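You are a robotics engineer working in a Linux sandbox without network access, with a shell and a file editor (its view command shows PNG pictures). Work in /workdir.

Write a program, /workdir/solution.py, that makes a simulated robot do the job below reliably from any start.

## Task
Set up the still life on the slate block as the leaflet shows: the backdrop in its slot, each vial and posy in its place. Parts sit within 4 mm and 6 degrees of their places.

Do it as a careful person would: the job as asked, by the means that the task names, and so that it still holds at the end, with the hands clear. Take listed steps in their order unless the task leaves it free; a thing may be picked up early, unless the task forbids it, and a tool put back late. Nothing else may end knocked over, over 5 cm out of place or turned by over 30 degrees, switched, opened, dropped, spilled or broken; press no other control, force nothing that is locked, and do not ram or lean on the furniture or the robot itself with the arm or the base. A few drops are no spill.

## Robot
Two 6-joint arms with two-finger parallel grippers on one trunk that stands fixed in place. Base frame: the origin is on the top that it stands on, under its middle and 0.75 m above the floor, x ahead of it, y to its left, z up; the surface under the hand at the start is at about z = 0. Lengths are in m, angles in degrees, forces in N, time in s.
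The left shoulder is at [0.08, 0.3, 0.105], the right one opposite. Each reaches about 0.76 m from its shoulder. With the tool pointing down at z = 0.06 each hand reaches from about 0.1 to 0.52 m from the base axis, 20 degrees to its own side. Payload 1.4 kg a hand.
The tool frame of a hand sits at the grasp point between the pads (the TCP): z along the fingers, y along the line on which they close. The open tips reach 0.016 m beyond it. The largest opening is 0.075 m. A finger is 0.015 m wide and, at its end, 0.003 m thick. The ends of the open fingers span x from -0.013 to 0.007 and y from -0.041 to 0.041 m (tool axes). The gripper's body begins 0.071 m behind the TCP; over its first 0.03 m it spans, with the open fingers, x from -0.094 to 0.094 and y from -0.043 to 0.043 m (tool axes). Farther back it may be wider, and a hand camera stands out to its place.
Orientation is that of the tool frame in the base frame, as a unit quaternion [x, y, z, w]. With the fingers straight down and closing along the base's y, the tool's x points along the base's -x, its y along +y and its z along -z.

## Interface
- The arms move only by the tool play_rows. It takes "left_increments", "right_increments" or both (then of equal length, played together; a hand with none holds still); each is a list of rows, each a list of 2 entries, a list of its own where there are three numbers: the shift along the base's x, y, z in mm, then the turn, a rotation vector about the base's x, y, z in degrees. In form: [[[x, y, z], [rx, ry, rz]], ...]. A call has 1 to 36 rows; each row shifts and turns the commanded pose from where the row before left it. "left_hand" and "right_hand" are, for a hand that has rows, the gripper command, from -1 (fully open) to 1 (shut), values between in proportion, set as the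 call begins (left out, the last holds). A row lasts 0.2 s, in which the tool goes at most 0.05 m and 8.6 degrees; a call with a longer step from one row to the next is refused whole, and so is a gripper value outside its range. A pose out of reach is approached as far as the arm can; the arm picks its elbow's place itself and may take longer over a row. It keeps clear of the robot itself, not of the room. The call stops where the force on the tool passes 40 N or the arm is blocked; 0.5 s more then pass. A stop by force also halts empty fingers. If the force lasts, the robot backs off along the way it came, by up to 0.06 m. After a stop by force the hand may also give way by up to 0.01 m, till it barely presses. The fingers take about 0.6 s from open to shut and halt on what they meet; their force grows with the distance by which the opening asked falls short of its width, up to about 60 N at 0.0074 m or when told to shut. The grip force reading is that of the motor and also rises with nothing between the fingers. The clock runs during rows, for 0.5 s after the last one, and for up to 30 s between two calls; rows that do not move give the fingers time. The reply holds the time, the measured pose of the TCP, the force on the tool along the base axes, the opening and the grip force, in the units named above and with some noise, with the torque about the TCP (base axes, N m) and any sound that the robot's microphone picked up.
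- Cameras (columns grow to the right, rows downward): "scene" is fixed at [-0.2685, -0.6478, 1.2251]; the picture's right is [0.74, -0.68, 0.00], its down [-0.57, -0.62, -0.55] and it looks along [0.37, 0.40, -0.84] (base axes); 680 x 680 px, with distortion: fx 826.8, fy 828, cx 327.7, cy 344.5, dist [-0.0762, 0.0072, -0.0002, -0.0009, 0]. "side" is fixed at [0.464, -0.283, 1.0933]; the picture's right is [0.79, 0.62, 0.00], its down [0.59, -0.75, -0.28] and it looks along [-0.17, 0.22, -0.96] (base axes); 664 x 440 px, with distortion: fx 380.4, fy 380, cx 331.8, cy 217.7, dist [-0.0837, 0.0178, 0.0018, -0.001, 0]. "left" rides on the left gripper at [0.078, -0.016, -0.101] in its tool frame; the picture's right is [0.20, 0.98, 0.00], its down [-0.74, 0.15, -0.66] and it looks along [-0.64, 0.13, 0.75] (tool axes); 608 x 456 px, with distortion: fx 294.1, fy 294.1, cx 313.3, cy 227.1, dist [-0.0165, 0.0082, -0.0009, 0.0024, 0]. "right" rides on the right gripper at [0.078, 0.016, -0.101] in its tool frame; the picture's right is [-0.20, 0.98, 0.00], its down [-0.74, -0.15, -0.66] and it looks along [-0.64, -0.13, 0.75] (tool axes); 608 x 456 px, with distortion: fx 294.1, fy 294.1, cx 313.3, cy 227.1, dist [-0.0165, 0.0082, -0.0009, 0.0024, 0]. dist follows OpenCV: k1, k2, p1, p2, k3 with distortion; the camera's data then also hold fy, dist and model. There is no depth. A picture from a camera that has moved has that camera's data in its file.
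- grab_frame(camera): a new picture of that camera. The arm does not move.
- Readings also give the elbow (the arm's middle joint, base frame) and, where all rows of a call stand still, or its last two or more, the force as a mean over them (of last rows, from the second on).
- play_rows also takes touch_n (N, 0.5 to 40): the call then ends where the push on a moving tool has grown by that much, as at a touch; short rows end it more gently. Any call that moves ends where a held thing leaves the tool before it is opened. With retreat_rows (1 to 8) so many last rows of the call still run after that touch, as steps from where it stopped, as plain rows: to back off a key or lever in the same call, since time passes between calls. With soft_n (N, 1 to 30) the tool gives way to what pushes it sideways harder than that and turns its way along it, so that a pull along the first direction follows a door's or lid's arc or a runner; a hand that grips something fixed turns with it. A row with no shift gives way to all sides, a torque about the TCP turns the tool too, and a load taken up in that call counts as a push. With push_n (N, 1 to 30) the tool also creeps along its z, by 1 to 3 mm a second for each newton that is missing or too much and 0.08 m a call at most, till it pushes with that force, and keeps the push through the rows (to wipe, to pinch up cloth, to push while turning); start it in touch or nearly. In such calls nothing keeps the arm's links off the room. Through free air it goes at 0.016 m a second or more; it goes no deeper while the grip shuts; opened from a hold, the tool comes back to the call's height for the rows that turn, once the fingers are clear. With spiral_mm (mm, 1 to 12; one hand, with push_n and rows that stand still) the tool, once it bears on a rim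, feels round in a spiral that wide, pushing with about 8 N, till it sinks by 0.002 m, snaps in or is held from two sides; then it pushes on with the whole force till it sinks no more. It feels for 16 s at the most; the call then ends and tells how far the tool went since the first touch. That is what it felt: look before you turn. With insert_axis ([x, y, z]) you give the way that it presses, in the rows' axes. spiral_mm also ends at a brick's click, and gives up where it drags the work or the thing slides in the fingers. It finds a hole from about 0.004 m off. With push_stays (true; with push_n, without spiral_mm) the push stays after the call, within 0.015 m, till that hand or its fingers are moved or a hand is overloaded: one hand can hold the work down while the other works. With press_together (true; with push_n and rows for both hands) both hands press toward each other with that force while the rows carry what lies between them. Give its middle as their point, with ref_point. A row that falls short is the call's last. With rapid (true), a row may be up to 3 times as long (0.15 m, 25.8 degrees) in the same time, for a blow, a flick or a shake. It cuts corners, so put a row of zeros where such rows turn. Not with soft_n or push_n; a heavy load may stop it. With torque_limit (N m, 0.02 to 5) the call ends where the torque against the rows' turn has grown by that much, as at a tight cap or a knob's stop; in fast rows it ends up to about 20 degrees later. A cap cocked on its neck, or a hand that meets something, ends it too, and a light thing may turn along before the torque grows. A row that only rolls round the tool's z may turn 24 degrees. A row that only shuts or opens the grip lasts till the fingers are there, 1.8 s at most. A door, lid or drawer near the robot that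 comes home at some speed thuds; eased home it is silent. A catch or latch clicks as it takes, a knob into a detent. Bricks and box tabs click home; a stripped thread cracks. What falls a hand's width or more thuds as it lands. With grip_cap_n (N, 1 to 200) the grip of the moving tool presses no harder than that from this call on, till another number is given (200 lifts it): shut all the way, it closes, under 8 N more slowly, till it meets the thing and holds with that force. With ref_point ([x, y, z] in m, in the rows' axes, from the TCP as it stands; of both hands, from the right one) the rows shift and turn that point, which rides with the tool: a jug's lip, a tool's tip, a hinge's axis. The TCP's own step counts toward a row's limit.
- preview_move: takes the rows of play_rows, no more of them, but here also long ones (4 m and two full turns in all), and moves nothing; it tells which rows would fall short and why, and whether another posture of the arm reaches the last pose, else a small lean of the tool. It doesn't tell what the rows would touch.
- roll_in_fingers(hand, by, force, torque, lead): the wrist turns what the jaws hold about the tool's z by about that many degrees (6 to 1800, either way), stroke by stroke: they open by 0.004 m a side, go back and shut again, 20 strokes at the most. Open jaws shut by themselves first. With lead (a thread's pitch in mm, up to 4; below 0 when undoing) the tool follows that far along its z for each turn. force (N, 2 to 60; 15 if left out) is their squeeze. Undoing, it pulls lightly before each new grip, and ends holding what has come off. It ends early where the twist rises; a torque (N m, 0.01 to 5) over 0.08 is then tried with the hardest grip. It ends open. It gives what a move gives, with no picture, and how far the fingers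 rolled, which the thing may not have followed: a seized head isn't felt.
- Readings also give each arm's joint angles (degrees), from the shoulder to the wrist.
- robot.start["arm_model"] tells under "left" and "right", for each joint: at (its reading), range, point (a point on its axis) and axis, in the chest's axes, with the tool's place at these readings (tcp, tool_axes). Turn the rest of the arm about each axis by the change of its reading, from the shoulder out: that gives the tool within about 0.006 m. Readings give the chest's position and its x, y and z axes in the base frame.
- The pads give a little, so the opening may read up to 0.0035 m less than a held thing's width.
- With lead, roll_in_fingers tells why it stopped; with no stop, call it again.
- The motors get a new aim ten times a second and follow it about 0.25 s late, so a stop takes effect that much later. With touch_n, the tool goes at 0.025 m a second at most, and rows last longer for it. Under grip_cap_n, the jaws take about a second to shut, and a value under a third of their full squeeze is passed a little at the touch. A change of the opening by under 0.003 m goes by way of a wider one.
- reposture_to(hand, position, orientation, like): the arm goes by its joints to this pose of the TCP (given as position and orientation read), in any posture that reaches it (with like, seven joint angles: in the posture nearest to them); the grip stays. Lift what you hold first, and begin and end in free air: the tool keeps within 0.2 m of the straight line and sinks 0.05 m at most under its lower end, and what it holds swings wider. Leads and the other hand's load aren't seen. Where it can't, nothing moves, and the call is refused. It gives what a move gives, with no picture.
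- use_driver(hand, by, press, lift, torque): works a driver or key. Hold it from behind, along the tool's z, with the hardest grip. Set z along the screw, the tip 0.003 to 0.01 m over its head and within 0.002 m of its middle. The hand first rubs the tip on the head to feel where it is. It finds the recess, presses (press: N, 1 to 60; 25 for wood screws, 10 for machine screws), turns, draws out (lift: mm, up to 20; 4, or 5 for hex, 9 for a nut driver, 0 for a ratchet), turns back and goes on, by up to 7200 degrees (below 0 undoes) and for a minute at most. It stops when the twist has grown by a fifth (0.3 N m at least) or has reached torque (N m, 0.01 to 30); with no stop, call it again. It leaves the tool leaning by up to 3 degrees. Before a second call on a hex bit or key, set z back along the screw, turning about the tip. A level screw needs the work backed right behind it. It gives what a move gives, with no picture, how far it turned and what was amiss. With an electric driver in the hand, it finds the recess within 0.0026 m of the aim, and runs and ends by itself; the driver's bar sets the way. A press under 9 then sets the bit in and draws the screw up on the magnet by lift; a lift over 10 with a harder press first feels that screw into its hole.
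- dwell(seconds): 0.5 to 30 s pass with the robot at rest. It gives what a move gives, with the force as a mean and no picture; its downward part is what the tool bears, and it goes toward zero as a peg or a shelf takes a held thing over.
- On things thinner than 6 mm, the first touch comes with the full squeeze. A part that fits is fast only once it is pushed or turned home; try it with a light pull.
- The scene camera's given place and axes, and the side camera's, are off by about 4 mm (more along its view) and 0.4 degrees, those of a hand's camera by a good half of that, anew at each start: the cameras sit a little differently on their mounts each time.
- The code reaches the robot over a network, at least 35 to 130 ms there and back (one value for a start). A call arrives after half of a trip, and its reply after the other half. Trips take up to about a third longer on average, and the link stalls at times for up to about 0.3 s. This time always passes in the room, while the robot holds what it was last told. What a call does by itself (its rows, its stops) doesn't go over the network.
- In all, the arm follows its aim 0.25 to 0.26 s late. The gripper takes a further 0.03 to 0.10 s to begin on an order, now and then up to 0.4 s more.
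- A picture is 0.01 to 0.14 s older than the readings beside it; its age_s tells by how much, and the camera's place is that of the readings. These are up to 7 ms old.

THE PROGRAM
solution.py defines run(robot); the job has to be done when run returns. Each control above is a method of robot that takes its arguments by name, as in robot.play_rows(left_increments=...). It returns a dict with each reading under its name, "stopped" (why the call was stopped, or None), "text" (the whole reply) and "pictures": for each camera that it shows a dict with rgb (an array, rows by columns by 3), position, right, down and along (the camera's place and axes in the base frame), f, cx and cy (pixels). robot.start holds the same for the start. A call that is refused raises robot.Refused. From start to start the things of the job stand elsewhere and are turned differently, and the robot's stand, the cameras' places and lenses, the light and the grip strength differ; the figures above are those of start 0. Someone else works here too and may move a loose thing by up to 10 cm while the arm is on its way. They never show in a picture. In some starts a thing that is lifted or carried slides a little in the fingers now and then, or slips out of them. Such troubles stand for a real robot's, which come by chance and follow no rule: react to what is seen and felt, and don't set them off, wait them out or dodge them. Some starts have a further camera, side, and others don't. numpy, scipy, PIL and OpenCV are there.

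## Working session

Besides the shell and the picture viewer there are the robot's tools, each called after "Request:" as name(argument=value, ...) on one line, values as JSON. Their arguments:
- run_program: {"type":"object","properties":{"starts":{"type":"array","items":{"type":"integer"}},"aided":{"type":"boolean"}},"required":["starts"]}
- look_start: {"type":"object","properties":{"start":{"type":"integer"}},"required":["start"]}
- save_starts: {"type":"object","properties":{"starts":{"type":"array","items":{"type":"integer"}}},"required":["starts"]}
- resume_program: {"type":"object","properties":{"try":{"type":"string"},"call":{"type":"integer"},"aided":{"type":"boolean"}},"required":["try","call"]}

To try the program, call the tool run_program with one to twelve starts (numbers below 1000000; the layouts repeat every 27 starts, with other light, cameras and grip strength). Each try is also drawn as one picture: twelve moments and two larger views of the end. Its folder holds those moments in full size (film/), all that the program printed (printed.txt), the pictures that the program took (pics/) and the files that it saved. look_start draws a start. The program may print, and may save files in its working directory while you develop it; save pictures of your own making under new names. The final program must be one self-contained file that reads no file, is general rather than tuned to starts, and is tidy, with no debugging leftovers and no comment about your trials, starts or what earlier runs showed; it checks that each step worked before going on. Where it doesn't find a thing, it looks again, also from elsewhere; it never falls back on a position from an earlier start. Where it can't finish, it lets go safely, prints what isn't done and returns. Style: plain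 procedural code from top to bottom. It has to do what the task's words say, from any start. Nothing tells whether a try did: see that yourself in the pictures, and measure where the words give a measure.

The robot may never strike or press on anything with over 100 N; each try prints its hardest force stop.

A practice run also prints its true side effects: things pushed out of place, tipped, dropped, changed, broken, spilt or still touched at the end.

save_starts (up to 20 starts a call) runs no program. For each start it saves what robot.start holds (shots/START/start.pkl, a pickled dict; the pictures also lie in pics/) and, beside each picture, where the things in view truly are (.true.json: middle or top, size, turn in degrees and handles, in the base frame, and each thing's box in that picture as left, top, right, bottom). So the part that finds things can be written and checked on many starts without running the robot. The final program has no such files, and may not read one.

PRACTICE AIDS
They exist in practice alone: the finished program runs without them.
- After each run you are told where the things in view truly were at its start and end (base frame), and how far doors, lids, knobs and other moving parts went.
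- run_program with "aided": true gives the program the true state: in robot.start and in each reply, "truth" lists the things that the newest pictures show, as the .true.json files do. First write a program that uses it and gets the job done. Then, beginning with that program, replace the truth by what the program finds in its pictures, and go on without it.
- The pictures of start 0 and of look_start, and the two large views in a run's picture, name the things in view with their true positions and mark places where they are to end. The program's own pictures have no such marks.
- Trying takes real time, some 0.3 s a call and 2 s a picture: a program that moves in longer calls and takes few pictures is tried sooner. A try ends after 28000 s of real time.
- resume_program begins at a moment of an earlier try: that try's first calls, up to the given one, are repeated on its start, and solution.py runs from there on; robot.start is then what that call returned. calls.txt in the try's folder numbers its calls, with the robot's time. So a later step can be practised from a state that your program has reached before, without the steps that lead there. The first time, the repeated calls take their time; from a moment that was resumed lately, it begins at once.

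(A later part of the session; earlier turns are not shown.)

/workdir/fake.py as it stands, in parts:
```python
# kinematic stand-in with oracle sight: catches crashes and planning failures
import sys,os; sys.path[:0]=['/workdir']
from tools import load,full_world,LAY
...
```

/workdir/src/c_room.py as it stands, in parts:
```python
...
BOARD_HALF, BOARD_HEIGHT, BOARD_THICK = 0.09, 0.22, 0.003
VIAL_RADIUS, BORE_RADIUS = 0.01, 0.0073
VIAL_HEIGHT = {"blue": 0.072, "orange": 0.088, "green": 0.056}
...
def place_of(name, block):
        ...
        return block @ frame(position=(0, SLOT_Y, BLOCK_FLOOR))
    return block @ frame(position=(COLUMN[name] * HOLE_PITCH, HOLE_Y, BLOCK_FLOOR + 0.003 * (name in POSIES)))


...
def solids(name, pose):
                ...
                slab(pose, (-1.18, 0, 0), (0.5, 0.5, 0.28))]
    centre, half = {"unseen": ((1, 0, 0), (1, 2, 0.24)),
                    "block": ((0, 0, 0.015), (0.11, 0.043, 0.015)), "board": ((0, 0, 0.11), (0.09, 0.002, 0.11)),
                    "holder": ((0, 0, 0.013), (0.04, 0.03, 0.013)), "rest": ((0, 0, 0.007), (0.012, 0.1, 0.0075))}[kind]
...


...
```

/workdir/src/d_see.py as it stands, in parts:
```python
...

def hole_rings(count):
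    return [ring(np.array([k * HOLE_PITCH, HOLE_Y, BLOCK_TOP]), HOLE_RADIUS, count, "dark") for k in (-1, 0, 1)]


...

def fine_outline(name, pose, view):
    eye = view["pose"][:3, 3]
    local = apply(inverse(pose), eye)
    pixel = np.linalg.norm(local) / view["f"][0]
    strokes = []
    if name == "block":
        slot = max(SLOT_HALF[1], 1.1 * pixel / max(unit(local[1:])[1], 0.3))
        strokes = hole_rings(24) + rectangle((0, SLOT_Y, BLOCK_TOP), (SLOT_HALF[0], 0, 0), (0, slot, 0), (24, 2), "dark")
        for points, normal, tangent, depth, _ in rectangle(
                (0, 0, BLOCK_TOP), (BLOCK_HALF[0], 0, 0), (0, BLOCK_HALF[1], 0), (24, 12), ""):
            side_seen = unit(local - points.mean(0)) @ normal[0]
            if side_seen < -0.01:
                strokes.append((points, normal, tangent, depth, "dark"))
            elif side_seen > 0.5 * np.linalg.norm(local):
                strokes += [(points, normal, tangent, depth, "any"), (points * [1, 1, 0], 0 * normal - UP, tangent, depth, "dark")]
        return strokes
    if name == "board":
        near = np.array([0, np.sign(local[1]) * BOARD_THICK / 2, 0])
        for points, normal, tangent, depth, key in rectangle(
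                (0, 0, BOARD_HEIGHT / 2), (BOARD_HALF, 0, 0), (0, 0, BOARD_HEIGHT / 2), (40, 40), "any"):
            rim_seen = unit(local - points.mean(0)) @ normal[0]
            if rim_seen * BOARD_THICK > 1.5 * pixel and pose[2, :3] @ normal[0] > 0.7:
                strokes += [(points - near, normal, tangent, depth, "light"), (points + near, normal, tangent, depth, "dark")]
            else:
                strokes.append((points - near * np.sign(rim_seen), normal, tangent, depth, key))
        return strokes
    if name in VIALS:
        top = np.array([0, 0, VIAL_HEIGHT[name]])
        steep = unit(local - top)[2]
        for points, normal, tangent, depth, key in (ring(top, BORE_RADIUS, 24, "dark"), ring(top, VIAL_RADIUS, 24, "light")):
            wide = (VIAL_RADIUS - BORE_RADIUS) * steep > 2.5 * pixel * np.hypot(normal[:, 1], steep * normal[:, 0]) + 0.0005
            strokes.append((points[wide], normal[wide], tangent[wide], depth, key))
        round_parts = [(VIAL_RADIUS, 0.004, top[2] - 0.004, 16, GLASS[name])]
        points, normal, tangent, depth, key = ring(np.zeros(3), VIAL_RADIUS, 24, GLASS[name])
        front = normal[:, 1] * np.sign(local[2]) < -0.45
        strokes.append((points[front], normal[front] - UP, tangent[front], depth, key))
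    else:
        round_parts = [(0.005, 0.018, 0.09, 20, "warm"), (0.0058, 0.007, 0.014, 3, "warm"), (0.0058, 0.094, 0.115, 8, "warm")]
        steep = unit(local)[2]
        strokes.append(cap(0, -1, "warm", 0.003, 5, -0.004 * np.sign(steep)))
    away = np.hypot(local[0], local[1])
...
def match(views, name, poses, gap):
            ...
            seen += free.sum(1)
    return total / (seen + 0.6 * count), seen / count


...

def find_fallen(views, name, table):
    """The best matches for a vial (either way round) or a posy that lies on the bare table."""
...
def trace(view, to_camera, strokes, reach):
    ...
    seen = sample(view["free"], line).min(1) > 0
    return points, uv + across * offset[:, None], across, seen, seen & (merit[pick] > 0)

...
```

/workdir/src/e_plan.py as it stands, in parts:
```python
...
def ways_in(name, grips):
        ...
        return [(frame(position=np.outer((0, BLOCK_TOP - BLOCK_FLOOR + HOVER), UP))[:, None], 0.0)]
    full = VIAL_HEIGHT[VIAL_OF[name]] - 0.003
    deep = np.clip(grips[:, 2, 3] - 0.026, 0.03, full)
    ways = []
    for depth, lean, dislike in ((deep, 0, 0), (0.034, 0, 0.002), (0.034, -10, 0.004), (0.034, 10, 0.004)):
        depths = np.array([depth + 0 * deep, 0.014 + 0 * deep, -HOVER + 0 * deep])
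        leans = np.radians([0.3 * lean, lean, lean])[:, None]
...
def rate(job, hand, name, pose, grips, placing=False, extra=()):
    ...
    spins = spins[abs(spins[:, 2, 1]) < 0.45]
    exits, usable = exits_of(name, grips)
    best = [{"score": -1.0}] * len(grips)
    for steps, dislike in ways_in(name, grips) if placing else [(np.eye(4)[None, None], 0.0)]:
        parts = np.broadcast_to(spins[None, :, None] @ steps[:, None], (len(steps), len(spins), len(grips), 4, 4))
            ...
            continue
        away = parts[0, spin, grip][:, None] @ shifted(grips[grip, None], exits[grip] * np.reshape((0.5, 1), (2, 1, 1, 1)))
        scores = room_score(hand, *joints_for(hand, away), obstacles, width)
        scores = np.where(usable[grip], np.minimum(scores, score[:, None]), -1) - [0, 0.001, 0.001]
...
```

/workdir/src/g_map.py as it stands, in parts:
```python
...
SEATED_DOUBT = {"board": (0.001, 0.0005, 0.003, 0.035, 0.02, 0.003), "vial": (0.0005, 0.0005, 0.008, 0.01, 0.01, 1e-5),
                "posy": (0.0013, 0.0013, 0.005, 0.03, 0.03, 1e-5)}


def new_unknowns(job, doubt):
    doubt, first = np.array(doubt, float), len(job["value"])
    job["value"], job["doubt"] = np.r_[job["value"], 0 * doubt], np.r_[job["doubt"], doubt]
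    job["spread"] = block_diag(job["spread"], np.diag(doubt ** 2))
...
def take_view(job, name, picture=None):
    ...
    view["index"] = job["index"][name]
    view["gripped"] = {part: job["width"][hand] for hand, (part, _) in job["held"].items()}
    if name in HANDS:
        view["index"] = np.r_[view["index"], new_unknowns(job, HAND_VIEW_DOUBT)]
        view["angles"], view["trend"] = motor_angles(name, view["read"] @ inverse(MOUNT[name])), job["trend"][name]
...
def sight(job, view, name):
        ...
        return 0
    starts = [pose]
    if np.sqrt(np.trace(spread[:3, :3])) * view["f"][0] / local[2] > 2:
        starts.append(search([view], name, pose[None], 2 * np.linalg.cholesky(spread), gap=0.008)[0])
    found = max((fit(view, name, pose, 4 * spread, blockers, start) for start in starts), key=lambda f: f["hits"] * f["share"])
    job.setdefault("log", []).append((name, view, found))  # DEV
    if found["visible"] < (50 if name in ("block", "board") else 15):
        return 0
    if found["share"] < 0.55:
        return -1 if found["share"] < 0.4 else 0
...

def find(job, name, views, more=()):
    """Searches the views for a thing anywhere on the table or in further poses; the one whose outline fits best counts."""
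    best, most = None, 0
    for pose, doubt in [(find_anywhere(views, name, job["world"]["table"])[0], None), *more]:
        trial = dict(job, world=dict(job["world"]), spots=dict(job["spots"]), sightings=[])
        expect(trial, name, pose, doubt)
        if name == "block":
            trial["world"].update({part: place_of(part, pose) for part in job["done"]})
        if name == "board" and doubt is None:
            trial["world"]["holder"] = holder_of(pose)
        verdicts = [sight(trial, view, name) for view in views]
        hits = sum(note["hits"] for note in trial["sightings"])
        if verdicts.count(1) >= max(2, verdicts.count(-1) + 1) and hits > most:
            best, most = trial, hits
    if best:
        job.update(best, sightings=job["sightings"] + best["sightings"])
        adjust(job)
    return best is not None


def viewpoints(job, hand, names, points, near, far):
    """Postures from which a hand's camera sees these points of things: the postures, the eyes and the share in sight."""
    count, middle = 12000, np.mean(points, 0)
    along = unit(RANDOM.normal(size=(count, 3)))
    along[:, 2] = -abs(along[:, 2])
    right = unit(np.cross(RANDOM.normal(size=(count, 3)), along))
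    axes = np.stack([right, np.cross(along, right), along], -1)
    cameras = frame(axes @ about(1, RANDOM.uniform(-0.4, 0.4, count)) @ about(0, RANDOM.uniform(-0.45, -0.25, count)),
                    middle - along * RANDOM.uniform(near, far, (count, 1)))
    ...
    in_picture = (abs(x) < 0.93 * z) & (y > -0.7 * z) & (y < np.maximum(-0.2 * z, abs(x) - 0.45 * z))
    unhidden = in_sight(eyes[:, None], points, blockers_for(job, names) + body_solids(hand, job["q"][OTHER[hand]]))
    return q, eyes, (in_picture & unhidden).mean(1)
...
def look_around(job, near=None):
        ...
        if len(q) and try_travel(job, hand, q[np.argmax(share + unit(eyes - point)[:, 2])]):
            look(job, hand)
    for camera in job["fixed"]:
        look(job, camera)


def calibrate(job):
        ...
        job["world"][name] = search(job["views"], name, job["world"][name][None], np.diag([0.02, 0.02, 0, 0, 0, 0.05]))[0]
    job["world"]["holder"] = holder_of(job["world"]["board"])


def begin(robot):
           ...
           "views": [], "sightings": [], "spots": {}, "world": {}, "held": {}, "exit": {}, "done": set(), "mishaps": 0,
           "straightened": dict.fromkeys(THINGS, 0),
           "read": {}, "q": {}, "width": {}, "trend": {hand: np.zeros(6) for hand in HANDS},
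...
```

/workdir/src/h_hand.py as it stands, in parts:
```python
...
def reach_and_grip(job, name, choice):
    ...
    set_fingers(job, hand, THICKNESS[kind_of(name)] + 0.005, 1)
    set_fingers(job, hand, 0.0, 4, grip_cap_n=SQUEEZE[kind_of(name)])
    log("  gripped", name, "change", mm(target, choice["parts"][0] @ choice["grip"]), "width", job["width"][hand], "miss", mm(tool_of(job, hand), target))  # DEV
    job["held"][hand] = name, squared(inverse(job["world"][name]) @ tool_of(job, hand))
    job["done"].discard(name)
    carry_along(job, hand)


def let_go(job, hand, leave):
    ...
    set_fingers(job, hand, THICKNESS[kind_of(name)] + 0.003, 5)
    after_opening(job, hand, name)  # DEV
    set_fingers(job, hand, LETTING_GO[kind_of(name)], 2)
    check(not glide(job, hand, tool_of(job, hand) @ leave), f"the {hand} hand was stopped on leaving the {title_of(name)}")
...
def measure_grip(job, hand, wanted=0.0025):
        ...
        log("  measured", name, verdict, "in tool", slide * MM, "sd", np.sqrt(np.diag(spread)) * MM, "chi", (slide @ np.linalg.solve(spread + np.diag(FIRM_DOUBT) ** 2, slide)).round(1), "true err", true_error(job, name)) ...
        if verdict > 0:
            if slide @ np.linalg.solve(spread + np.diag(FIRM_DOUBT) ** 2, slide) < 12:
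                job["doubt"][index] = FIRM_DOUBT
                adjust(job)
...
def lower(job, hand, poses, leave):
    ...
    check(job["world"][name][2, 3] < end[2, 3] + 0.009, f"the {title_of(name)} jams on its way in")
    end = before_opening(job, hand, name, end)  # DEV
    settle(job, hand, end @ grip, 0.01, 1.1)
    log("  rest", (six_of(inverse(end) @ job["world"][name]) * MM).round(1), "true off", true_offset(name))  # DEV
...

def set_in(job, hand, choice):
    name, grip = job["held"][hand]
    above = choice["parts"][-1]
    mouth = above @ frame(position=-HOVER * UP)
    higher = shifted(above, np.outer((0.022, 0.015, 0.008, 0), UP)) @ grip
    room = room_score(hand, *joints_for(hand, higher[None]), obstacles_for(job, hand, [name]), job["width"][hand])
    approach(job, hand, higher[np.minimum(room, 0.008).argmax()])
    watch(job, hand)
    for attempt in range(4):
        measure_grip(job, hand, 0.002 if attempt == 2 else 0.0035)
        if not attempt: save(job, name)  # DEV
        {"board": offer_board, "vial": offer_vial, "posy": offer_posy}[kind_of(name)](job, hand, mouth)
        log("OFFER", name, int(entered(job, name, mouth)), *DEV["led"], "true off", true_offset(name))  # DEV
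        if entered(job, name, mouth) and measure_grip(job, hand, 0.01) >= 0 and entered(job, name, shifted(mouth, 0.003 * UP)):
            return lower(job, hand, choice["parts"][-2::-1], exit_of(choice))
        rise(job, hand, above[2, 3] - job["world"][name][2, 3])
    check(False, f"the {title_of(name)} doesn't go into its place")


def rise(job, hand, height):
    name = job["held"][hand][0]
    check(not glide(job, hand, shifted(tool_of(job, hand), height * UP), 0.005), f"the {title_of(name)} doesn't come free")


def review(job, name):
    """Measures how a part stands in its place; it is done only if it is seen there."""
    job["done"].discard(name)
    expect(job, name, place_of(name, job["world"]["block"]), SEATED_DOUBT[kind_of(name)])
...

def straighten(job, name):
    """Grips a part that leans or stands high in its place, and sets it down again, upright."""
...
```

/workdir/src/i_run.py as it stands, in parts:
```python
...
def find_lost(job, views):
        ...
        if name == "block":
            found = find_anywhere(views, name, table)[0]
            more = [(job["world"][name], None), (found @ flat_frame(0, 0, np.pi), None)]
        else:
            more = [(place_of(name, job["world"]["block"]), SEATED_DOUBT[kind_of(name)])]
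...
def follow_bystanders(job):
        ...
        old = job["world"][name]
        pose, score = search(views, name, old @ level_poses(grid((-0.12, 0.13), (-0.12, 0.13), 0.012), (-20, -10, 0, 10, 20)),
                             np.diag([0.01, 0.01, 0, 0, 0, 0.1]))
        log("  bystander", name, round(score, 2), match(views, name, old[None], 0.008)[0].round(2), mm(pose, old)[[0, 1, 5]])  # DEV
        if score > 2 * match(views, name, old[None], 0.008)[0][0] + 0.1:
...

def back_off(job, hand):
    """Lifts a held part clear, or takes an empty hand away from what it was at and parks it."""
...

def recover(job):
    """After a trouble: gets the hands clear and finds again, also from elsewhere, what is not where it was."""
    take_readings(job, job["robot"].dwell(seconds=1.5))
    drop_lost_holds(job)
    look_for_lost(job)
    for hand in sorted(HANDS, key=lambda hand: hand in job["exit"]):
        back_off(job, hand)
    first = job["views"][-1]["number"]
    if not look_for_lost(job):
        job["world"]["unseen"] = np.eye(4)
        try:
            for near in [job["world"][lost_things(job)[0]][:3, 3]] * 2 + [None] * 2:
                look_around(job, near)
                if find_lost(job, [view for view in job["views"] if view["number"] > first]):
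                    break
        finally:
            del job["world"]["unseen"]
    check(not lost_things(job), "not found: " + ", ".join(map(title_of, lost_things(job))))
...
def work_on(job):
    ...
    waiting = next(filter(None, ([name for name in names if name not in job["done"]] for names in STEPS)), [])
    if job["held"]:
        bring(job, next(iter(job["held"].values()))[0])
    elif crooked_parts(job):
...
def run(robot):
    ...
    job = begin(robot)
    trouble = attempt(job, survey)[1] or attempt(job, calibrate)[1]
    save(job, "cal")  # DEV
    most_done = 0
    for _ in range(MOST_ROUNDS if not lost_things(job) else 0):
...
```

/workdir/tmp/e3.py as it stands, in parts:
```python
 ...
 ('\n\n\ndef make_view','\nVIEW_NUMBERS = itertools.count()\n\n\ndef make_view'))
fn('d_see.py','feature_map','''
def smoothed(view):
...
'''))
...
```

```bash
cd /workdir && cp -r src tmp/src_014 && cat > tmp/e1.py <<'E'
import sys; sys.path.insert(0,'/workdir')
from ed import *
sub('c_room.py',
 ("BLOCK_FLOOR + 0.003 * (name in POSIES)","BLOCK_FLOOR + VIAL_FLOOR * (name in POSIES)"),
 ("VIAL_RADIUS, BORE_RADIUS = 0.01, 0.0073","VIAL_RADIUS, BORE_RADIUS, VIAL_FLOOR = 0.01, 0.0073, 0.005"),
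 ('''    centre, half = {"unseen": ((1, 0, 0), (1, 2, 0.24)),
                    "block"''','''    if kind == "unseen":
        return [slab(pose, (1.22, 0, 0), (1, 2, 0.24)), slab(np.eye(4), (1, 0, 0), (1, 2, 0.1))]
    centre, half = {"block"'''))
sub('e_plan.py',("VIAL_HEIGHT[VIAL_OF[name]] - 0.003","VIAL_HEIGHT[VIAL_OF[name]] - VIAL_FLOOR"))
fn('d_see.py','hole_rings','''
def hole_rings(count, filled=()):
    return [ring(np.array([COLUMN[name] * HOLE_PITCH, HOLE_Y, BLOCK_TOP]), HOLE_RADIUS, count, "dark")
            for name in VIALS if name not in filled]
''')
fn('d_see.py','fine_outline','''
def fine_outline(name, pose, view):
    """The edges of a thing that show in a view, in the thing's frame."""
    eye = apply(inverse(pose), view["pose"][:3, 3])
    pixel = np.linalg.norm(eye) / view["f"][0]
    if name == "block":
        return block_outline(eye, pixel, view["seated"])
    if name == "board":
        return board_outline(eye, pixel, pose[2, :3])
    if name in VIALS:
        return vial_outline(name, eye, pixel)
    # The fingers squeeze a posy thin along its whole length.
    thin = np.linalg.norm(unit(eye[:2]) * [min(view["gripped"].get(name, 1) / 0.012, 1), 1])
    return round_outline(eye, [cap(0, -1, "warm", 0.003, 5, -0.004 * np.sign(eye[2]))], "warm",
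                         [(0.005 * thin, 0.018, 0.09, 20), (0.0058 * thin, 0.007, 0.014, 3), (0.0058 * thin, 0.094, 0.115, 10)])


def block_outline(eye, pixel, seated):
    """The vials that stand in the block count as parts of it."""
    strokes = hole_rings(24, seated)
    if "board" not in seated:
        slot = max(SLOT_HALF[1], 1.1 * pixel / max(unit(eye[1:])[1], 0.3))
        strokes += rectangle((0, SLOT_Y, BLOCK_TOP), (SLOT_HALF[0], 0, 0), (0, slot, 0), (24, 2), "dark")
    for points, normal, tangent, depth, _ in rectangle((0, 0, BLOCK_TOP), (BLOCK_HALF[0], 0, 0), (0, BLOCK_HALF[1], 0), (24, 12), ""):
        side_seen = unit(eye - points.mean(0)) @ normal[0]
        if side_seen < -0.01:
            strokes.append((points, normal, tangent, depth, "dark"))
        elif side_seen > 0.5 * np.linalg.norm(eye):
            strokes += [(points, normal, tangent, depth, "any"), (points * [1, 1, 0], 0 * normal - UP, tangent, depth, "dark")]
    for name in VIALS:
        if name in seated:
            foot = place_of(name, np.eye(4))[:3, 3]
            strokes += [(points + foot, *rest) for points, *rest in vial_outline(name, eye - foot, pixel, BLOCK_TOP - BLOCK_FLOOR)]
    return strokes


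def board_outline(eye, pixel, up):
    near, strokes = np.array([0, np.sign(eye[1]) * BOARD_THICK / 2, 0]), []
    for points, normal, tangent, depth, key in rectangle(
            (0, 0, BOARD_HEIGHT / 2), (BOARD_HALF, 0, 0), (0, 0, BOARD_HEIGHT / 2), (40, 40), "any"):
        rim_seen = unit(eye - points.mean(0)) @ normal[0]
        if rim_seen * BOARD_THICK > 1.5 * pixel and up @ normal[0] > 0.7:
            strokes += [(points - near, normal, tangent, depth, "light"), (points + near, normal, tangent, depth, "dark")]
        else:
            strokes.append((points - near * np.sign(rim_seen), normal, tangent, depth, key))
    return strokes


def vial_outline(name, eye, pixel, sunk=0.0):
    top, strokes = VIAL_HEIGHT[name] * UP, []
    steep = unit(eye - top)[2]
    for points, normal, tangent, depth, key in (ring(top, BORE_RADIUS, 24, "dark"), ring(top, VIAL_RADIUS, 24, "light")):
        wide = (VIAL_RADIUS - BORE_RADIUS) * steep > 2.5 * pixel * np.hypot(normal[:, 1], steep * normal[:, 0]) + 0.0005
        strokes.append((points[wide], normal[wide], tangent[wide], depth, key))
    if not sunk and unit(eye)[2] < 0.93:
        points, normal, tangent, depth, key = ring(np.zeros(3), VIAL_RADIUS, 24, GLASS[name])
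        front = normal[:, 1] * np.sign(eye[2]) < -0.45
        strokes.append((points[front], normal[front] - UP, tangent[front], depth, key))
    return round_outline(eye, strokes, GLASS[name], [(VIAL_RADIUS, sunk + 0.004, top[2] - 0.004, 10 if sunk else 16)])


def round_outline(eye, strokes, key, sections):
    """These strokes and the flanks of round sections, turned to face the eye."""
    away = np.hypot(eye[0], eye[1])
    for radius, low, high, count in sections:
        if away > 3 * radius:
            strokes += [(points * [np.sqrt(1 - (radius / away) ** 2), 1, 1] - [0, radius ** 2 / away, 0], *rest)
                        for points, *rest in flanks(radius, low, high, count, key)]
    spin = facing(np.eye(4), eye).T
    return [(points @ spin, normal @ spin, tangent @ spin, *rest) for points, normal, tangent, *rest in strokes]
''')
fn('d_see.py','in_sight','''
def in_sight(eye, points, blockers, within=False):
    """Which points no obstacle hides from the eye; those marked as within aren't hidden by one that they lie in."""
    clear = np.ones(np.broadcast_shapes(np.shape(eye), np.shape(points))[:-1], bool)
    for rotation, centre, half, rounding, _ in blockers:
        start, way = (eye - centre) @ rotation, (points - eye) @ rotation + 1e-12
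        a, b = (-half - rounding - 0.002 - start) / way, (half + rounding + 0.002 - start) / way
        enter, leave = np.minimum(a, b).max(-1), np.maximum(a, b).min(-1)
        clear &= (enter > leave) | (enter > 1) | (leave < 0) | (within & (leave > 1))
    return clear


def colour_shares(views, name, pose, blockers):
    """For each view that shows a vial's body or a posy's head there, how much of that has the part's colour."""
    width, heights = (0.008, (0.16, 0.175, 0.19)) if name in POSIES else (0.005, VIAL_HEIGHT[name] * np.array([0.5, 0.65, 0.8]))
    shares = []
    for view in views:
        eye = view["pose"][:3, 3]
        points = apply(pose, corners((-width, 0, width), (0,), heights) @ facing(pose, eye).T)
        uv = project(view, points)
        seen = (sample(view["free"], uv) > 0) & in_sight(eye, points, blockers)
        if seen.sum() > 5:
            shares.append(sample(feature_map(view, name), uv[seen]).mean())
    return np.array(shares)
''')
sub('d_see.py',("    return points, uv + across * offset[:, None], across, seen, seen & (merit[pick] > 0)",
 "    return points, uv + across * offset[:, None], across, seen, merit[pick] > 0"))
fn('d_see.py','fit','''
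def fit(view, name, pose, spread, blockers, start, first_reach=6):
    """Fits a thing's outline to the edges in a view, within the spread about its expected pose; each stroke may be a little off."""
    x, prior = six_of(inverse(pose) @ start), np.linalg.inv(spread)
    to_camera, doubt = inverse(view["pose"]) @ pose, EDGE_DOUBT[kind_of(name)]
    swell_doubt = 1e-6 + 0.0005 * (name in POSIES) * view["f"][0] / np.linalg.norm(apply(to_camera, 0.08 * UP))
    swell = 0.0
    for reach in (first_reach, first_reach / 2, 2, 2):
        now = pose @ nudge(x)
        strokes = fine_outline(name, now, view)
        points, uv, across, seen, found = trace(view, to_camera @ nudge(x), strokes, reach + round(abs(swell)))
        if name in VIALS and name == view["in hand"]:  # its rim stands out in front of the fingers
            seen |= points[:, 2] > VIAL_HEIGHT[name] - 0.001
        head = [grown(solids(name, now)[1], -0.008)] if name in POSIES else []
        on_vial = (points[:, 2] > BLOCK_TOP + 0.001) & (name == "block")
        seen &= in_sight(view["pose"][:3, 3], apply(now, points), blockers + head, on_vial)
        member = np.repeat(np.eye(len(strokes)), [len(s[0]) for s in strokes], 0)
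        member = np.c_[member * np.where(on_vial, 0.45, doubt)[:, None], np.full(len(points), swell_doubt)]
        points, uv, across, member = (values[found & seen] for values in (points, uv, across, member))
        varied = to_camera @ nudge(x + 1e-6 * np.eye(7, 6))
        misses = ((pixels(view, points @ np.swapaxes(varied[:, :3, :3], 1, 2) + varied[:, None, :3, 3]) - uv) * across).sum(-1)
        miss, slopes = misses[6], (misses[:6] - misses[6]).T / 1e-6
        for softness in (0.6, 0.4, 0.3, 0.25, 0.25):
            trust = 6 / (1 + ((miss - swell) / (softness * reach)) ** 2)
            shared = member * trust[:, None]
            offsets = np.linalg.solve(member.T @ shared + np.eye(len(member.T)), shared.T)
            weight = np.diag(trust) - shared @ offsets
            information = slopes.T @ weight @ slopes
            step = np.linalg.solve(information + prior, slopes.T @ weight @ miss + prior @ x)
            x, miss = x - step, miss - slopes @ step
            swell = swell_doubt * offsets[-1] @ miss
    hits, own = int((abs(miss - swell) < 0.7 + member[:, :-1].sum(1)).sum()), block_diag(turn(x[3:]), turn(x[3:] / 2))
    return {"pose": pose @ nudge(x), "hits": hits, "visible": int(seen.sum()), "share": hits / max(seen.sum(), 1),
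            "information": own.T @ information @ own,
            "rest": own.T @ np.linalg.solve(information + 0.1 * prior, slopes.T @ weight @ miss)}
''')
sub('g_map.py',('''    view["gripped"] = {part: job["width"][hand] for hand, (part, _) in job["held"].items()}
''','''    view["gripped"] = {part: job["width"][hand] for hand, (part, _) in job["held"].items()}
    view["in hand"], view["seated"] = job["held"].get(name, [None])[0], set(job["done"])
'''))
E
python tmp/e1.py; cat tools.py | head -50; cat fake.py
```

```text
import pickle, json, numpy as np, cv2, glob, os
def load(s): return pickle.load(open(f'/workdir/shots/{s}/start.pkl','rb'))
def truth(s):
    out={}
    for f in glob.glob(f'/workdir/shots/{s}/pics/*.true.json'):
        for t in json.load(open(f))['things']:
            out[(t['name'],tuple(t['centre']))]=t
    return list(out.values())
def mont(ims,cols,name,scale=1.0):
    h=max(i.shape[0] for i in ims); w=max(i.shape[1] for i in ims)
    rows=(len(ims)+cols-1)//cols
    M=np.zeros((rows*h,cols*w,3),np.uint8)
    for k,i in enumerate(ims):
        if i.ndim==2: i=np.dstack([i]*3)
        M[(k//cols)*h:(k//cols)*h+i.shape[0],(k%cols)*w:(k%cols)*w+i.shape[1]]=i
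    if scale!=1: M=cv2.resize(M,None,fx=scale,fy=scale,interpolation=cv2.INTER_AREA if scale<1 else cv2.INTER_CUBIC)
    cv2.imwrite('/workdir/tmp/'+name,M[...,::-1])
import sys; sys.path.insert(0,'/workdir/src')
NAMES={'slate block':'block','backdrop board':'board','short glass vial':'green','medium glass vial':'blue','tall glass vial':'orange','pink dried posy':'pink','teal dried posy':'teal','yellow dried posy':'yellow','stem rest':'rest','still life leaflet':'leaflet','slotted block':'holder'}
def true_world(T):
    from a_kin import flat_frame,frame,about
    if isinstance(T,int): T=truth(T)
    W={}; bd=[t for t in T if t['name']=='clear pane']
    for t in T:
        n=NAMES.get(t['name']); c=t['centre']
        if n is None or (n=='holder' and (c[1]>0.6 or c[0]<0.05)): continue
        P=flat_frame(c[0],c[1],np.radians(t['yaw']))
        if n=='board': P[2,3]=0.006
        if 'posy' in t['name']: P=P@frame(about(1,np.pi/2),(-0.105,0,0.02))
        W[n]=P
    return W
LAY=[s for s in range(27) if s!=22]
def perr(n,P,T):
    from a_kin import apply,inverse
    c=(0,0,.105) if n in('pink','teal','yellow') else (0,0,0)
    d=np.linalg.norm((apply(P,c)-apply(T,c))[:2])*1000
    if n in('blue','green','orange'): return d,0
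    k=2 if n in('pink','teal','yellow') else 0
    x=P[:3,k]@T[:3,k]
    if n in('board','rest','holder'): x=abs(x)
    return d,np.degrees(np.arccos(np.clip(x,-1,1)))

def read_joints(hand, reply):
    angles = np.delete(reply[hand + "_joint angles"], 2) - np.array([0, 0, 90, 0, 90, 0])
    return np.radians(angles) * {"left": np.array([-1, 1, 1, 1, 1, -1]), "right": np.array([1, 1, 1, 1, -1, 1])}[hand]
def full_world(s):
    TB={**pickle.load(open('/workdir/tmp/tables0.pkl','rb')),**pickle.load(open('/workdir/tmp/tables1.pkl','rb'))}
    W=true_world(s); W['table']=TB[s]['table']
    for n in TB[s]: W.setdefault(n,TB[s][n])
    return W
# kinematic stand-in with oracle sight: catches crashes and planning failures
import sys,os; sys.path[:0]=['/workdir']
from tools import load,full_world,LAY
exec(compile(open('/workdir/solution.py').read(),'/workdir/solution.py','exec'))
os.makedirs('/workdir/tmp/dry',exist_ok=True); os.chdir('/workdir/tmp/dry')
class Fake:
    Refused=KeyError
    def __init__(s,n):
        s.start=load(n); s.r={k:v for k,v in s.start.items() if k!='pictures'}; s.W=full_world(n); s.r['stopped']=None; s.r['text']=''; s.pics=0; s.worst=1
        s.T={h:frame(Rotation.from_quat(s.r[h+'_orientation']).as_matrix(),s.r[h+'_position']) for h in HANDS}; s.q={h:motor_angles(h,s.T[h]) for h in HANDS}
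    def dwell(s,**kw): return dict(s.r)
    def play_rows(s,**kw):
        for h in HANDS:
            rows=kw.get(h+'_increments',[]); assert len(rows)<=36
            for d,r in rows:
                assert np.linalg.norm(d)<50 and np.linalg.norm(r)<8.6
                s.T[h]=frame(turn(np.radians(r))@s.T[h][:3,:3],s.T[h][:3,3]+np.array(d)/1000); s.r['clock']+=.2
                q=motor_angles(h,s.T[h]); t=weight_torques(h,q); D=STICTION+STICTION_UNDER_LOAD*abs(t); q=q+SAG*t; s.q[h]=np.clip(s.q[h],q-.85*D,q+.85*D)
            if h+'_hand' in kw: s.r[h+'_width']=(1-kw[h+'_hand'])*.0375 or THICKNESS[kind_of(CUR[0])]-.001
            T=motor_pose(h,s.q[h]); s.r[h+'_position']=T[:3,3]; s.r[h+'_orientation']=Rotation.from_matrix(T[:3,:3]).as_quat()
        s.r['clock']+=.6; return dict(s.r)
STIFFNESS=STIFFNESS*30
CUR=[None]; Wrap=lambda r:r
def save(*a): pass
LOGS=[]
def log(*a): LOGS.append(a)
def take_view(job,name,*a): job['robot'].pics+=1; job['views']=job['views'][-9:]+[dict(name=name,number=job['robot'].pics)]
def follow_bystanders(job): pass
def find_lost(job,views):
    for n in lost_things(job): expect(job,n,job['robot'].W[n])
    return True
def doubt_at(job,name,point): return np.diag([1,.5,.2])*RANDOM.choice((.0009,.003))**2
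def find_all(job):
    for n,P in job['robot'].W.items():
        if n in THINGS: expect(job,n,P)
        else: job['world'][n]=P
    return True
def sight(job,v,n): return 1
def adjust(job): pass
def search(v,n,p,*a,**k): return p[0],1
_rg=reach_and_grip
def reach_and_grip(job,name,*a): CUR[0]=name; return _rg(job,name,*a)
_fw=find_way
def find_way(*a):
    t=time.time(); w=_fw(*a)
    if time.time()-t>2 or w is None: print('   slow way %.1fs'%(time.time()-t),CUR,w is not None,sys._getframe(2).f_code.co_name,clearance(a[0],np.array(a[1:3]),*a[3:6])*1000)
    return w
for s in (LAY[int(sys.argv[1])::2] if len(sys.argv)==2 else map(int,sys.argv[2:])):
    f=Fake(s); t=time.time(); LOGS.clear(); import io,contextlib; o=io.StringIO()
    with contextlib.redirect_stdout(o): run(f)
    print(o.getvalue().strip().split('\n')[-1][:40],o.getvalue().count('slow'),end=' '); print(s,'clock %d pics %d cpu %d plans %d'%(f.r['clock'],f.pics,time.time()-t,sum(a[0]=='PLAN' for a in LOGS)),{str(a[1:]) for a in LOGS if a[0]=='TROUBLE'},'MB',resource.getrusage(0).ru_maxrss//1024,flush=True)
    if sys.argv[1]=='v': [print(*a) for a in LOGS]
```

```bash
cd /workdir && cat > tmp/e2.py <<'E'
import sys; sys.path.insert(0,'/workdir')
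from ed import *
sub('d_see.py',('''    return total / (seen + 0.6 * count), seen / count
''','''    results = [(total / (seen + 0.6 * count), seen / count)]
    if name == "block":
        results += [match(views, part, place_of(part, poses), gap) for part in views[-1]["seated"] - set(POSIES)]
    return np.sum(results, 0)
'''))
sub('g_map.py',('''    starts = [pose]
    if np.sqrt(np.trace(spread[:3, :3])) * view["f"][0] / local[2] > 2:
        starts.append(search([view], name, pose[None], 2 * np.linalg.cholesky(spread), gap=0.008)[0])
    found = max((fit(view, name, pose, 4 * spread, blockers, start) for start in starts), key=lambda f: f["hits"] * f["share"])
''','''    starts = [(pose, 6)] + [(pose, 14)] * (name == view["in hand"])
    if np.sqrt(np.trace(spread[:3, :3])) * view["f"][0] / local[2] > 2:
        starts.append((search([view], name, pose[None], 2 * np.linalg.cholesky(spread), gap=0.008)[0], 6))
    found = max((fit(view, name, pose, 4 * spread, blockers, *start) for start in starts), key=lambda f: f["hits"] * f["share"])
'''),('''    if found["visible"] < (50 if name in ("block", "board") else 15):
        return 0
''','''    if found["visible"] < (15 if name in COLUMN else 25 if name == "block" and found["share"] > 0.75 else 50):
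        return int(name in POSIES and colour_shares([view], name, pose, blockers).sum() > 0.5)
'''))
fn('g_map.py','look','''
def astray(job, note, name):
    """Whether a sighting disagrees with all else, and by more than a flaw in the picture could cause."""
    view, points = note["view"], outline_points(job, name)
    seen = apply(view["pose"] @ note["seen"] @ inverse(job["world"][name]), points)
    return (note["trust"] < 0.12 and np.median(np.linalg.norm(seen - points, axis=1)) > 0.003
            and np.median(np.linalg.norm(project(view, seen) - project(view, points), axis=1)) > 2)


def look(job, camera):
    """Takes a picture and tells for each thing whether it is where it is expected."""
    view = take_view(job, camera)
    verdicts = {name: sight(job, view, name) for name in job["spots"]}
    if 1 in verdicts.values():
        adjust(job)
    for note in job["sightings"]:
        for name in verdicts:
            if note["view"] is view and note["spot"] is job["spots"][name] and astray(job, note, name):
                verdicts[name] = -1
    return verdicts
''')
fn('g_map.py','find','''
def find(job, name, views, more=()):
    """Searches the views for a thing anywhere on the table or in further poses; the one whose outline fits best counts."""
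    best, most = None, -1
    for pose, doubt in [(find_anywhere(views, name, job["world"]["table"])[0], None), *more]:
        trial = dict(job, world=dict(job["world"]), spots=dict(job["spots"]), sightings=[])
        expect(trial, name, pose, doubt)
        if name == "block":
            trial["world"].update({part: place_of(part, pose) for part in job["done"]})
        if name == "board" and doubt is None:
            trial["world"]["holder"] = holder_of(pose)
        if name in COLUMN:
            shares = colour_shares(views, name, pose, blockers_for(trial, [name]))
            if shares.sum() <= LEAST_COLOUR[kind_of(name)] * len(shares):
                continue
        verdicts = [sight(trial, view, name) for view in views]
        eyes = {view["number"] if view["name"] in HANDS else view["name"] for view, verdict in zip(views, verdicts) if verdict > 0}
        hits = sum(note["hits"] for note in trial["sightings"]) * verdicts.count(1) / max(np.count_nonzero(verdicts), 1)
        log("    try", name, (pose[:3, 3] * 1000).round(), pose[:3, 2], verdicts, round(hits))  # DEV
        if sum(verdicts) > 0:
            job["hunches"][name] = apply(pose, middle_of(name))
            if len(eyes) > (pose is not job["world"].get(name)) and hits > most:
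                best, most = trial, hits
    if best:
        job.update(best, sightings=job["sightings"] + best["sightings"])
        adjust(job)
    return best is not None
''')
sub('g_map.py',('''

def new_unknowns''','''LEAST_COLOUR = {"vial": 0.08, "posy": 0.3}


def new_unknowns'''),
('"posy": (0.0013, 0.0013, 0.005, 0.03, 0.03, 1e-5)','"posy": (0.001, 0.001, 0.0015, 0.03, 0.03, 1e-5)'),
('''                    look(job, hand)
                    break
        park(job, hand)
''','''                    if -1 in look(job, hand).values():
                        glance(job, job["fixed"] + [hand])
                    break
        park(job, hand)
'''),
('''    job["world"]["holder"] = holder_of(job["world"]["board"])
''','''    job["world"]["holder"] = holder_of(job["world"]["board"])
    job["calibrated"] = True
'''),
('''"straightened": dict.fromkeys(THINGS, 0),''','''"straightened": dict.fromkeys(THINGS, 0), "hunches": {}, "calibrated": False, "tilt seen": False,'''))

sub('e_plan.py',('''    exits, usable = exits_of(name, grips)
    best = [{"score": -1.0}] * len(grips)
''','''    best = [{"score": -1.0}] * len(grips)
'''),
('''        away = parts[0, spin, grip][:, None] @ shifted(grips[grip, None], exits[grip] * np.reshape((0.5, 1), (2, 1, 1, 1)))
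''','''        released = steps[0] @ grips  # a posy that is let go early sinks on between the fingers
        exits, usable = exits_of(name, released)
        usable &= (gap_to_part(name, released, np.vstack([PALM_BALLS, FINGER_BALLS + [0, width / 2, 0, 0]])) > 0)[:, None]
        away = spins[spin, None] @ shifted(released[grip, None], exits[grip] * np.reshape((0.5, 1), (2, 1, 1, 1)))
'''),
('''((deep, 0, 0), (0.034, 0, 0.002), (0.034, -10, 0.004), (0.034, 10, 0.004)):''',
 '''((deep, 0, 0), (shallow, 0, 0.002), (shallow, -10, 0.004), (shallow, 10, 0.004)):'''),
('''    ways = []
    for depth, lean''','''    shallow = np.clip(full + grips[:, 2, 3] - 0.118, 0.034, full)
    ways = []
    for depth, lean'''),
("[depth + 0 * deep, 0.014","[depth, 0.014"))

sub('h_hand.py',('''grip_cap_n=SQUEEZE[kind_of(name)])
''','''grip_cap_n=SQUEEZE[kind_of(name)])
    if job["width"][hand] > THICKNESS[kind_of(name)]:
        set_fingers(job, hand, 0.0, 4)
'''),
('''    job["done"].discard(name)
    carry_along(job, hand)
''','''    job["done"].discard(name)
    job["tilt seen"] = False
    carry_along(job, hand)
'''),
('''        if verdict > 0:
            if slide @''','''        if verdict > 0:
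            job["tilt seen"] |= spread[4, 4] < 0.025 ** 2
            if slide @'''),
('''    after_opening(job, hand, name)  # DEV
''',''),
('''    end = before_opening(job, hand, name, end)  # DEV
''','''    if name == "board":  # one wall of the slot, just touched, keeps it upright
        side = RANDOM.choice((-1, 1))
        end = end @ frame(about(0, -0.006 * side), (0, 0.001 * side, 0.0015))
'''))
fn('h_hand.py','show','''
def hold_out(job, hand):
    """Brings a held part out into the open."""
    name, grip = job["held"][hand]
    park(job, OTHER[hand])
    yaw, lean = RANDOM.uniform(-1, 1, (2, 4000)) * [[np.pi], [0.6]]
    poses = frame(about(2, yaw) @ about(1, lean), RANDOM.uniform((0.15, -0.25, 0.06), (0.5, 0.25, 0.3), (4000, 3)))
    q, room = joints_for(hand, poses @ grip)
    q, poses = q[room > 0.08], poses[room > 0.08]
    if len(q):
        gaps = clearance(hand, q, obstacles_for(job, hand, [name], 0.035), job["width"][hand], load_of(name, grip), 0.07)
        if gaps.max() > 0.03:
            travel(job, hand, q[np.argmax(gaps - 0.08 * abs(poses[:, 1, 3]))])


def show(job, hand):
    """Shows a held part to the other hand's camera, to see how it lies in the fingers."""
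    hold_out(job, hand)
    watch(job, hand)
    measure_grip(job, hand, 0.0015)
    job["tilt seen"] = True
''')
fn('h_hand.py','set_in','''
def set_in(job, hand, choice):
    """Sets the held part into its place, unless it lies so differently in the fingers that a new plan is needed."""
    name, grip = job["held"][hand]
    above = choice["parts"][-1]
    mouth = above @ frame(position=-HOVER * UP)
    higher = shifted(above, np.outer((0.022, 0.015, 0.008, 0), UP)) @ grip
    room = room_score(hand, *joints_for(hand, higher[None]), obstacles_for(job, hand, [name]), job["width"][hand])
    approach(job, hand, higher[np.minimum(room, 0.008).argmax()])
    watch(job, hand)
    for wanted in (0.0035, 0.0035, 0.002):
        measure_grip(job, hand, wanted)
        save(job, name)  # DEV
        if name in POSIES and not job["tilt seen"]:
            return show(job, hand)
        if np.linalg.norm(six_of(inverse(grip) @ job["held"][hand][1]) * [1, 1, 1, 0.06, 0.06, 0.06]) > 0.008:
            return None
        {"board": offer_board, "vial": offer_vial, "posy": offer_posy}[kind_of(name)](job, hand, mouth)
        log("OFFER", name, int(entered(job, name, mouth)), *DEV["led"], "true off", true_offset(name))  # DEV
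        inside = entered(job, name, mouth)
        if inside and name in POSIES:  # it may as well have gone down beside the vial
            inside = measure_grip(job, hand, 0.01) >= 0 and entered(job, name, shifted(mouth, 0.003 * UP))
        if inside:
            return lower(job, hand, choice["parts"][-2::-1], exit_of(choice))
        rise(job, hand, above[2, 3] - job["world"][name][2, 3])
    return check(False, f"the {title_of(name)} doesn't go into its place")
''')
fn('h_hand.py','straighten','''
def upright(job, name, pose):
    """The pose in a part's place that is turned like this one."""
    place = place_of(name, job["world"]["block"])
    spin = yaw_of((inverse(place) @ pose)[:3, 0])
    return place @ flat_frame(0, 0, np.pi * round(spin / np.pi) if name == "board" else spin)


def straighten(job, name):
    """Grips a part that leans or stands high in its place, and sets it down again, upright."""
    grips, dislike = grips_of(name)
    choices = [choice for hand in HANDS for choice in rate(parked(job), hand, name, job["world"][name], grips)]
    room = [joints_for(choice["hand"], upright(job, name, choice["parts"][0]) @ choice["grip"] @ [np.eye(4), exit_of(choice)])[1].min()
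            if choice["score"] > 0 else -1 for choice in choices]
    scores = np.minimum(scores_of(choices), TIGHT + 0.2 * np.array(room))
    merit = np.minimum(scores, ROOMY) + np.tile(0.03 * grips[:, 2, 3] - dislike, 2)
    best = np.argmax((scores > 0.005) + merit * RANDOM.uniform(0.85, 1, len(merit)))
    job["straightened"][name] += 1
    log("STRAIGHTEN", name, round(scores[best], 3), choices[best].get("hand"), gs(choices[best].get("grip", grips[0])))  # DEV
    if scores[best] > 0.005:
        hand = choices[best]["hand"]
        park(job, OTHER[hand])
        reach_and_grip(job, name, choices[best])
        lower(job, hand, [upright(job, name, job["world"][name])], exit_of(choices[best]))
''')
sub('i_run.py',('''            found = find_anywhere(views, name, table)[0]
            more = [(job["world"][name], None), (found @ flat_frame(0, 0, np.pi), None)]
''','''            more = [(job["world"][name], None), (find_near(views, name, job["world"][name])[0], None)]
'''),
('''        pose, score = search(views, name, old @ level_poses(grid((-0.12, 0.13), (-0.12, 0.13), 0.012), (-20, -10, 0, 10, 20)),
                             np.diag([0.01, 0.01, 0, 0, 0, 0.1]))
''','''        pose, score = find_near(views, name, old)
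'''),
('''    if job["held"]:
        bring(job, next''','''    if not job["calibrated"]:
        calibrate(job)
    elif job["held"]:
        bring(job, next'''),
('''attempt(job, survey)[1] or attempt(job, calibrate)[1]
    save(job, "cal")  # DEV
''','''attempt(job, survey)[1]
'''))
sub('g_map.py',('''    job["calibrated"] = True
''','''    job["calibrated"] = True
    save(job, "cal")  # DEV
'''))
sub('d_see.py',('''def find_fallen(''','''def find_near(views, name, old):
    """The best match for a thing that has been pushed along the table."""
    poses = old @ level_poses(grid((-0.12, 0.13), (-0.12, 0.13), 0.012), np.arange(-30, 31, 10))
    return search(views, name, poses, np.diag([0.01, 0.01, 0, 0, 0, 0.1]))


def find_fallen('''))
fn('i_run.py','recover','''
def recover(job):
    """After a trouble: gets the hands clear and finds again, also from elsewhere, what is not where it was."""
    take_readings(job, job["robot"].dwell(seconds=1.5))
    drop_lost_holds(job)
    job["hunches"].clear()
    look_for_lost(job)
    for hand in sorted(HANDS, key=lambda hand: hand in job["exit"]):
        back_off(job, hand)
    if not look_for_lost(job):
        for hand in job["held"]:
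            hold_out(job, hand)
        hunt(job)
    check(not lost_things(job), "not found: " + ", ".join(map(title_of, lost_things(job))))
    for hand in job["held"]:
        show(job, hand)
''')
sub('i_run.py',('''def back_off(''','''def hunt(job):
    """Looks from other sides: where a lost thing was, where it seems to be now, and all over the table."""
    first, name = job["views"][-1]["number"], lost_things(job)[0]
    job["world"]["unseen"] = frame(position=-0.14 * UP * (name in COLUMN))
    try:
        for near in [job["world"][name][:3, 3]] * 2 + [None] * 2:
            look_around(job, job["hunches"].pop(lost_things(job)[0], near))
            if find_lost(job, [view for view in job["views"] if view["number"] > first]):
                break
    finally:
        del job["world"]["unseen"]


def back_off('''))
E
python tmp/e2.py && sed -i '/^def before_opening\|^def after_opening/d' dev.py && python build.py dev.py && (OMP_NUM_THREADS=1 timeout 570 python fake.py 0 > tmp/f0.txt 2>&1 & OMP_NUM_THREADS=1 timeout 570 python fake.py 1 > tmp/f1.txt 2>&1; wait; cat tmp/f0.txt tmp/f1.txt | cut -c1-220)
```

```text
The still life is set up. 0 0 clock 904 pics 263 cpu 31 plans 13 set() MB 114
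The still life is set up. 0 2 clock 815 pics 257 cpu 34 plans 13 set() MB 116
The still life is set up. 1 4 clock 805 pics 256 cpu 33 plans 12 set() MB 176
The still life is set up. 1 6 clock 1025 pics 286 cpu 47 plans 14 set() MB 177
The still life is set up. 0 8 clock 794 pics 240 cpu 25 plans 11 set() MB 177
The still life is set up. 1 10 clock 774 pics 234 cpu 26 plans 10 set() MB 177
The still life is set up. 1 12 clock 911 pics 286 cpu 37 plans 14 set() MB 178
The still life is set up. 0 14 clock 803 pics 251 cpu 21 plans 11 set() MB 179
The still life is set up. 0 16 clock 825 pics 266 cpu 28 plans 13 set() MB 179
The still life is set up. 0 18 clock 815 pics 229 cpu 22 plans 10 set() MB 179
The still life is set up. 1 20 clock 893 pics 276 cpu 40 plans 13 set() MB 179
The still life is set up. 0 23 clock 801 pics 236 cpu 24 plans 11 set() MB 179
The still life is set up. 0 25 clock 771 pics 230 cpu 35 plans 11 set() MB 179
The still life is set up. 1 1 clock 914 pics 277 cpu 55 plans 14 set() MB 114
The still life is set up. 0 3 clock 940 pics 278 cpu 32 plans 13 {'(RuntimeError("the blue vial doesn\'t go into its place"), [\'work_on\', \'bring\', \'set_in\'])'} MB 119
The still life is set up. 1 5 clock 969 pics 262 cpu 32 plans 12 {'(RuntimeError("the green vial doesn\'t go into its place"), [\'work_on\', \'bring\', \'set_in\'])'} MB 119
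The still life is set up. 2 7 clock 871 pics 267 cpu 44 plans 13 set() MB 119
The still life is set up. 0 9 clock 838 pics 257 cpu 25 plans 12 set() MB 123
The still life is set up. 0 11 clock 808 pics 228 cpu 23 plans 10 set() MB 179
The still life is set up. 0 13 clock 832 pics 262 cpu 25 plans 13 set() MB 179
The still life is set up. 1 15 clock 851 pics 253 cpu 37 plans 12 set() MB 179
The still life is set up. 0 17 clock 846 pics 259 cpu 29 plans 12 set() MB 180
The still life is set up. 0 19 clock 874 pics 274 cpu 27 plans 13 set() MB 180
The still life is set up. 2 21 clock 882 pics 269 cpu 44 plans 13 set() MB 180
The still life is set up. 0 24 clock 914 pics 274 cpu 51 plans 13 set() MB 180
The still life is set up. 0 26 clock 973 pics 286 cpu 26 plans 13 set() MB 180
```

```bash
cd /workdir && cat > tmp/t16.py <<'E'
exec(open('/workdir/an.py').read())
from tools import full_world,LAY
for s in LAY:
    W=full_world(s); job=dict(world=W,q=PARKED,held={},mishaps=0); out=[]
    for n in ('board',)+VIALS: W[n]=place_of(n,W['block'])
    for n in POSIES:
        g,d=grips_of(n); P=place_of(n,W['block'])
        W2=dict(W); W2.update({m:place_of(m,W['block']) for m in POSIES}); j2=dict(job,world=W2)
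        r=[]
        for j,pl in ((job,True),(j2,True),(j2,False)):
            c=[c for h in HANDS for c in rate(j,h,n,P,g,pl)]; k=scores_of(c).argmax(); r.append('%2d'%(c[k]['score']*1000))
            if j is job: r.append(c[k].get('hand','-')[0]+gs(c[k]['grip']) if c[k]['score']>0 else '-')
        out.append('%s %-26s'%(n[0],' '.join(r)))
    print('%2d'%s,*out)
E
OMP_NUM_THREADS=1 python tmp/t16.py
```

```text
 0 y 20 r(5,107,-58) 20 19      t 15 r(5,83,-58) -1000 -1000 p 13 r(4,109,-42)  6  4     
 1 y 20 l(-6,104,82)  7  6      t 13 l(4,109,-42) 11 10      p 21 l(-6,104,82) 21 21     
 2 y 20 l(-6,104,82) 10  8      t 15 l(-6,60,82) 11  8       p 21 l(-6,104,82) 21 20     
 3 y 21 r(-6,104,82) 20 20      t 15 r(-6,60,82) 14 13       p 21 r(4,109,-42) 14 18     
 4 y 21 r(4,109,-42) 20 20      t 14 r(5,63,-58) -1000  2    p 19 r(4,109,-42)  3  5     
 5 y 21 r(5,108,-50) 20 20      t 15 r(0,104,-50) 14 12      p 21 r(4,109,-42) 19 19     
 6 y 19 r(5,107,-58) 19 19      t 16 r(5,83,-58) -1000  0    p 16 r(4,109,-42) -3  2     
 7 y 16 r(4,109,-42) -1000 -1   t 14 r(5,63,-58)  0 -1000    p 19 l(-6,104,82) 19 21     
 8 y 21 l(-6,104,82) 19 18      t 16 l(-6,60,82) 15 13       p 21 l(-6,104,82) 20 21     
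 9 y 21 l(-6,104,82) 20 19      t 16 l(-6,60,82) 16 14       p 21 l(-6,104,82) 20 20     
10 y 21 l(-6,104,82) 20 20      t 16 l(-6,60,82) 15 13       p 21 l(-6,104,82) 20 21     
11 y 21 l(-6,104,82) 21 21      t 16 l(-6,60,82) 10 13       p 21 r(4,109,-42) 20 20     
12 y 21 l(-6,104,82) 20 20      t 16 l(-6,60,82) 16 14       p 21 l(-6,104,82) 20 20     
13 y 19 l(-6,104,82)  7  9      t 14 l(6,62,-68) -4  2       p 21 l(4,109,-42) 20 21     
14 y 21 l(-6,104,82) 19 20      t 17 l(5,83,-58) 16 14       p 21 l(-6,104,82) 20 20     
15 y 21 l(5,108,-50) 18 19      t 15 l(0,80,-68) 14 14       p 13 l(5,63,-58) 11 12      
16 y 21 l(5,108,-50) 13  8      t 15 l(-6,60,82) 14 12       p 21 l(-6,104,82) 21 21     
17 y 21 l(-6,104,82) 19 20      t 16 l(-6,60,82) 16 14       p 21 l(-6,104,82) 19 19     
18 y 21 r(-6,104,82) 20 21      t 16 r(-6,60,82) 15 14       p 21 r(-6,104,82) 20 20     
19 y 20 l(5,107,-58) 13  8      t 15 l(-6,60,82) 14 12       p 21 l(-6,104,82) 21 20     
20 y 21 r(5,108,-50) 19 20      t 15 r(-6,60,82) 14 13       p 21 r(4,109,-42) 17 19     
21 y 21 r(4,109,-42) 19 20      t 15 r(-6,60,82)  8 10       p 21 r(4,109,-42) 14 17     
23 y 21 r(4,109,-42) 19 19      t 15 r(5,63,-58) 15 14       p 21 r(4,109,-42) 19 19     
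24 y 12 r(5,63,-58) 12 13       t 11 r(0,80,-58) -1000 -1000 p 19 l(5,83,-58) 19 17      
25 y 21 r(5,108,-50) 20 20      t 14 r(5,63,-58) -1000  2    p 18 r(4,109,-42) -1  4     
26 y 21 l(4,109,-42)  5  8      t 14 l(6,62,-68)  0  5       p 19 l(0,104,-50) 19 20     
```

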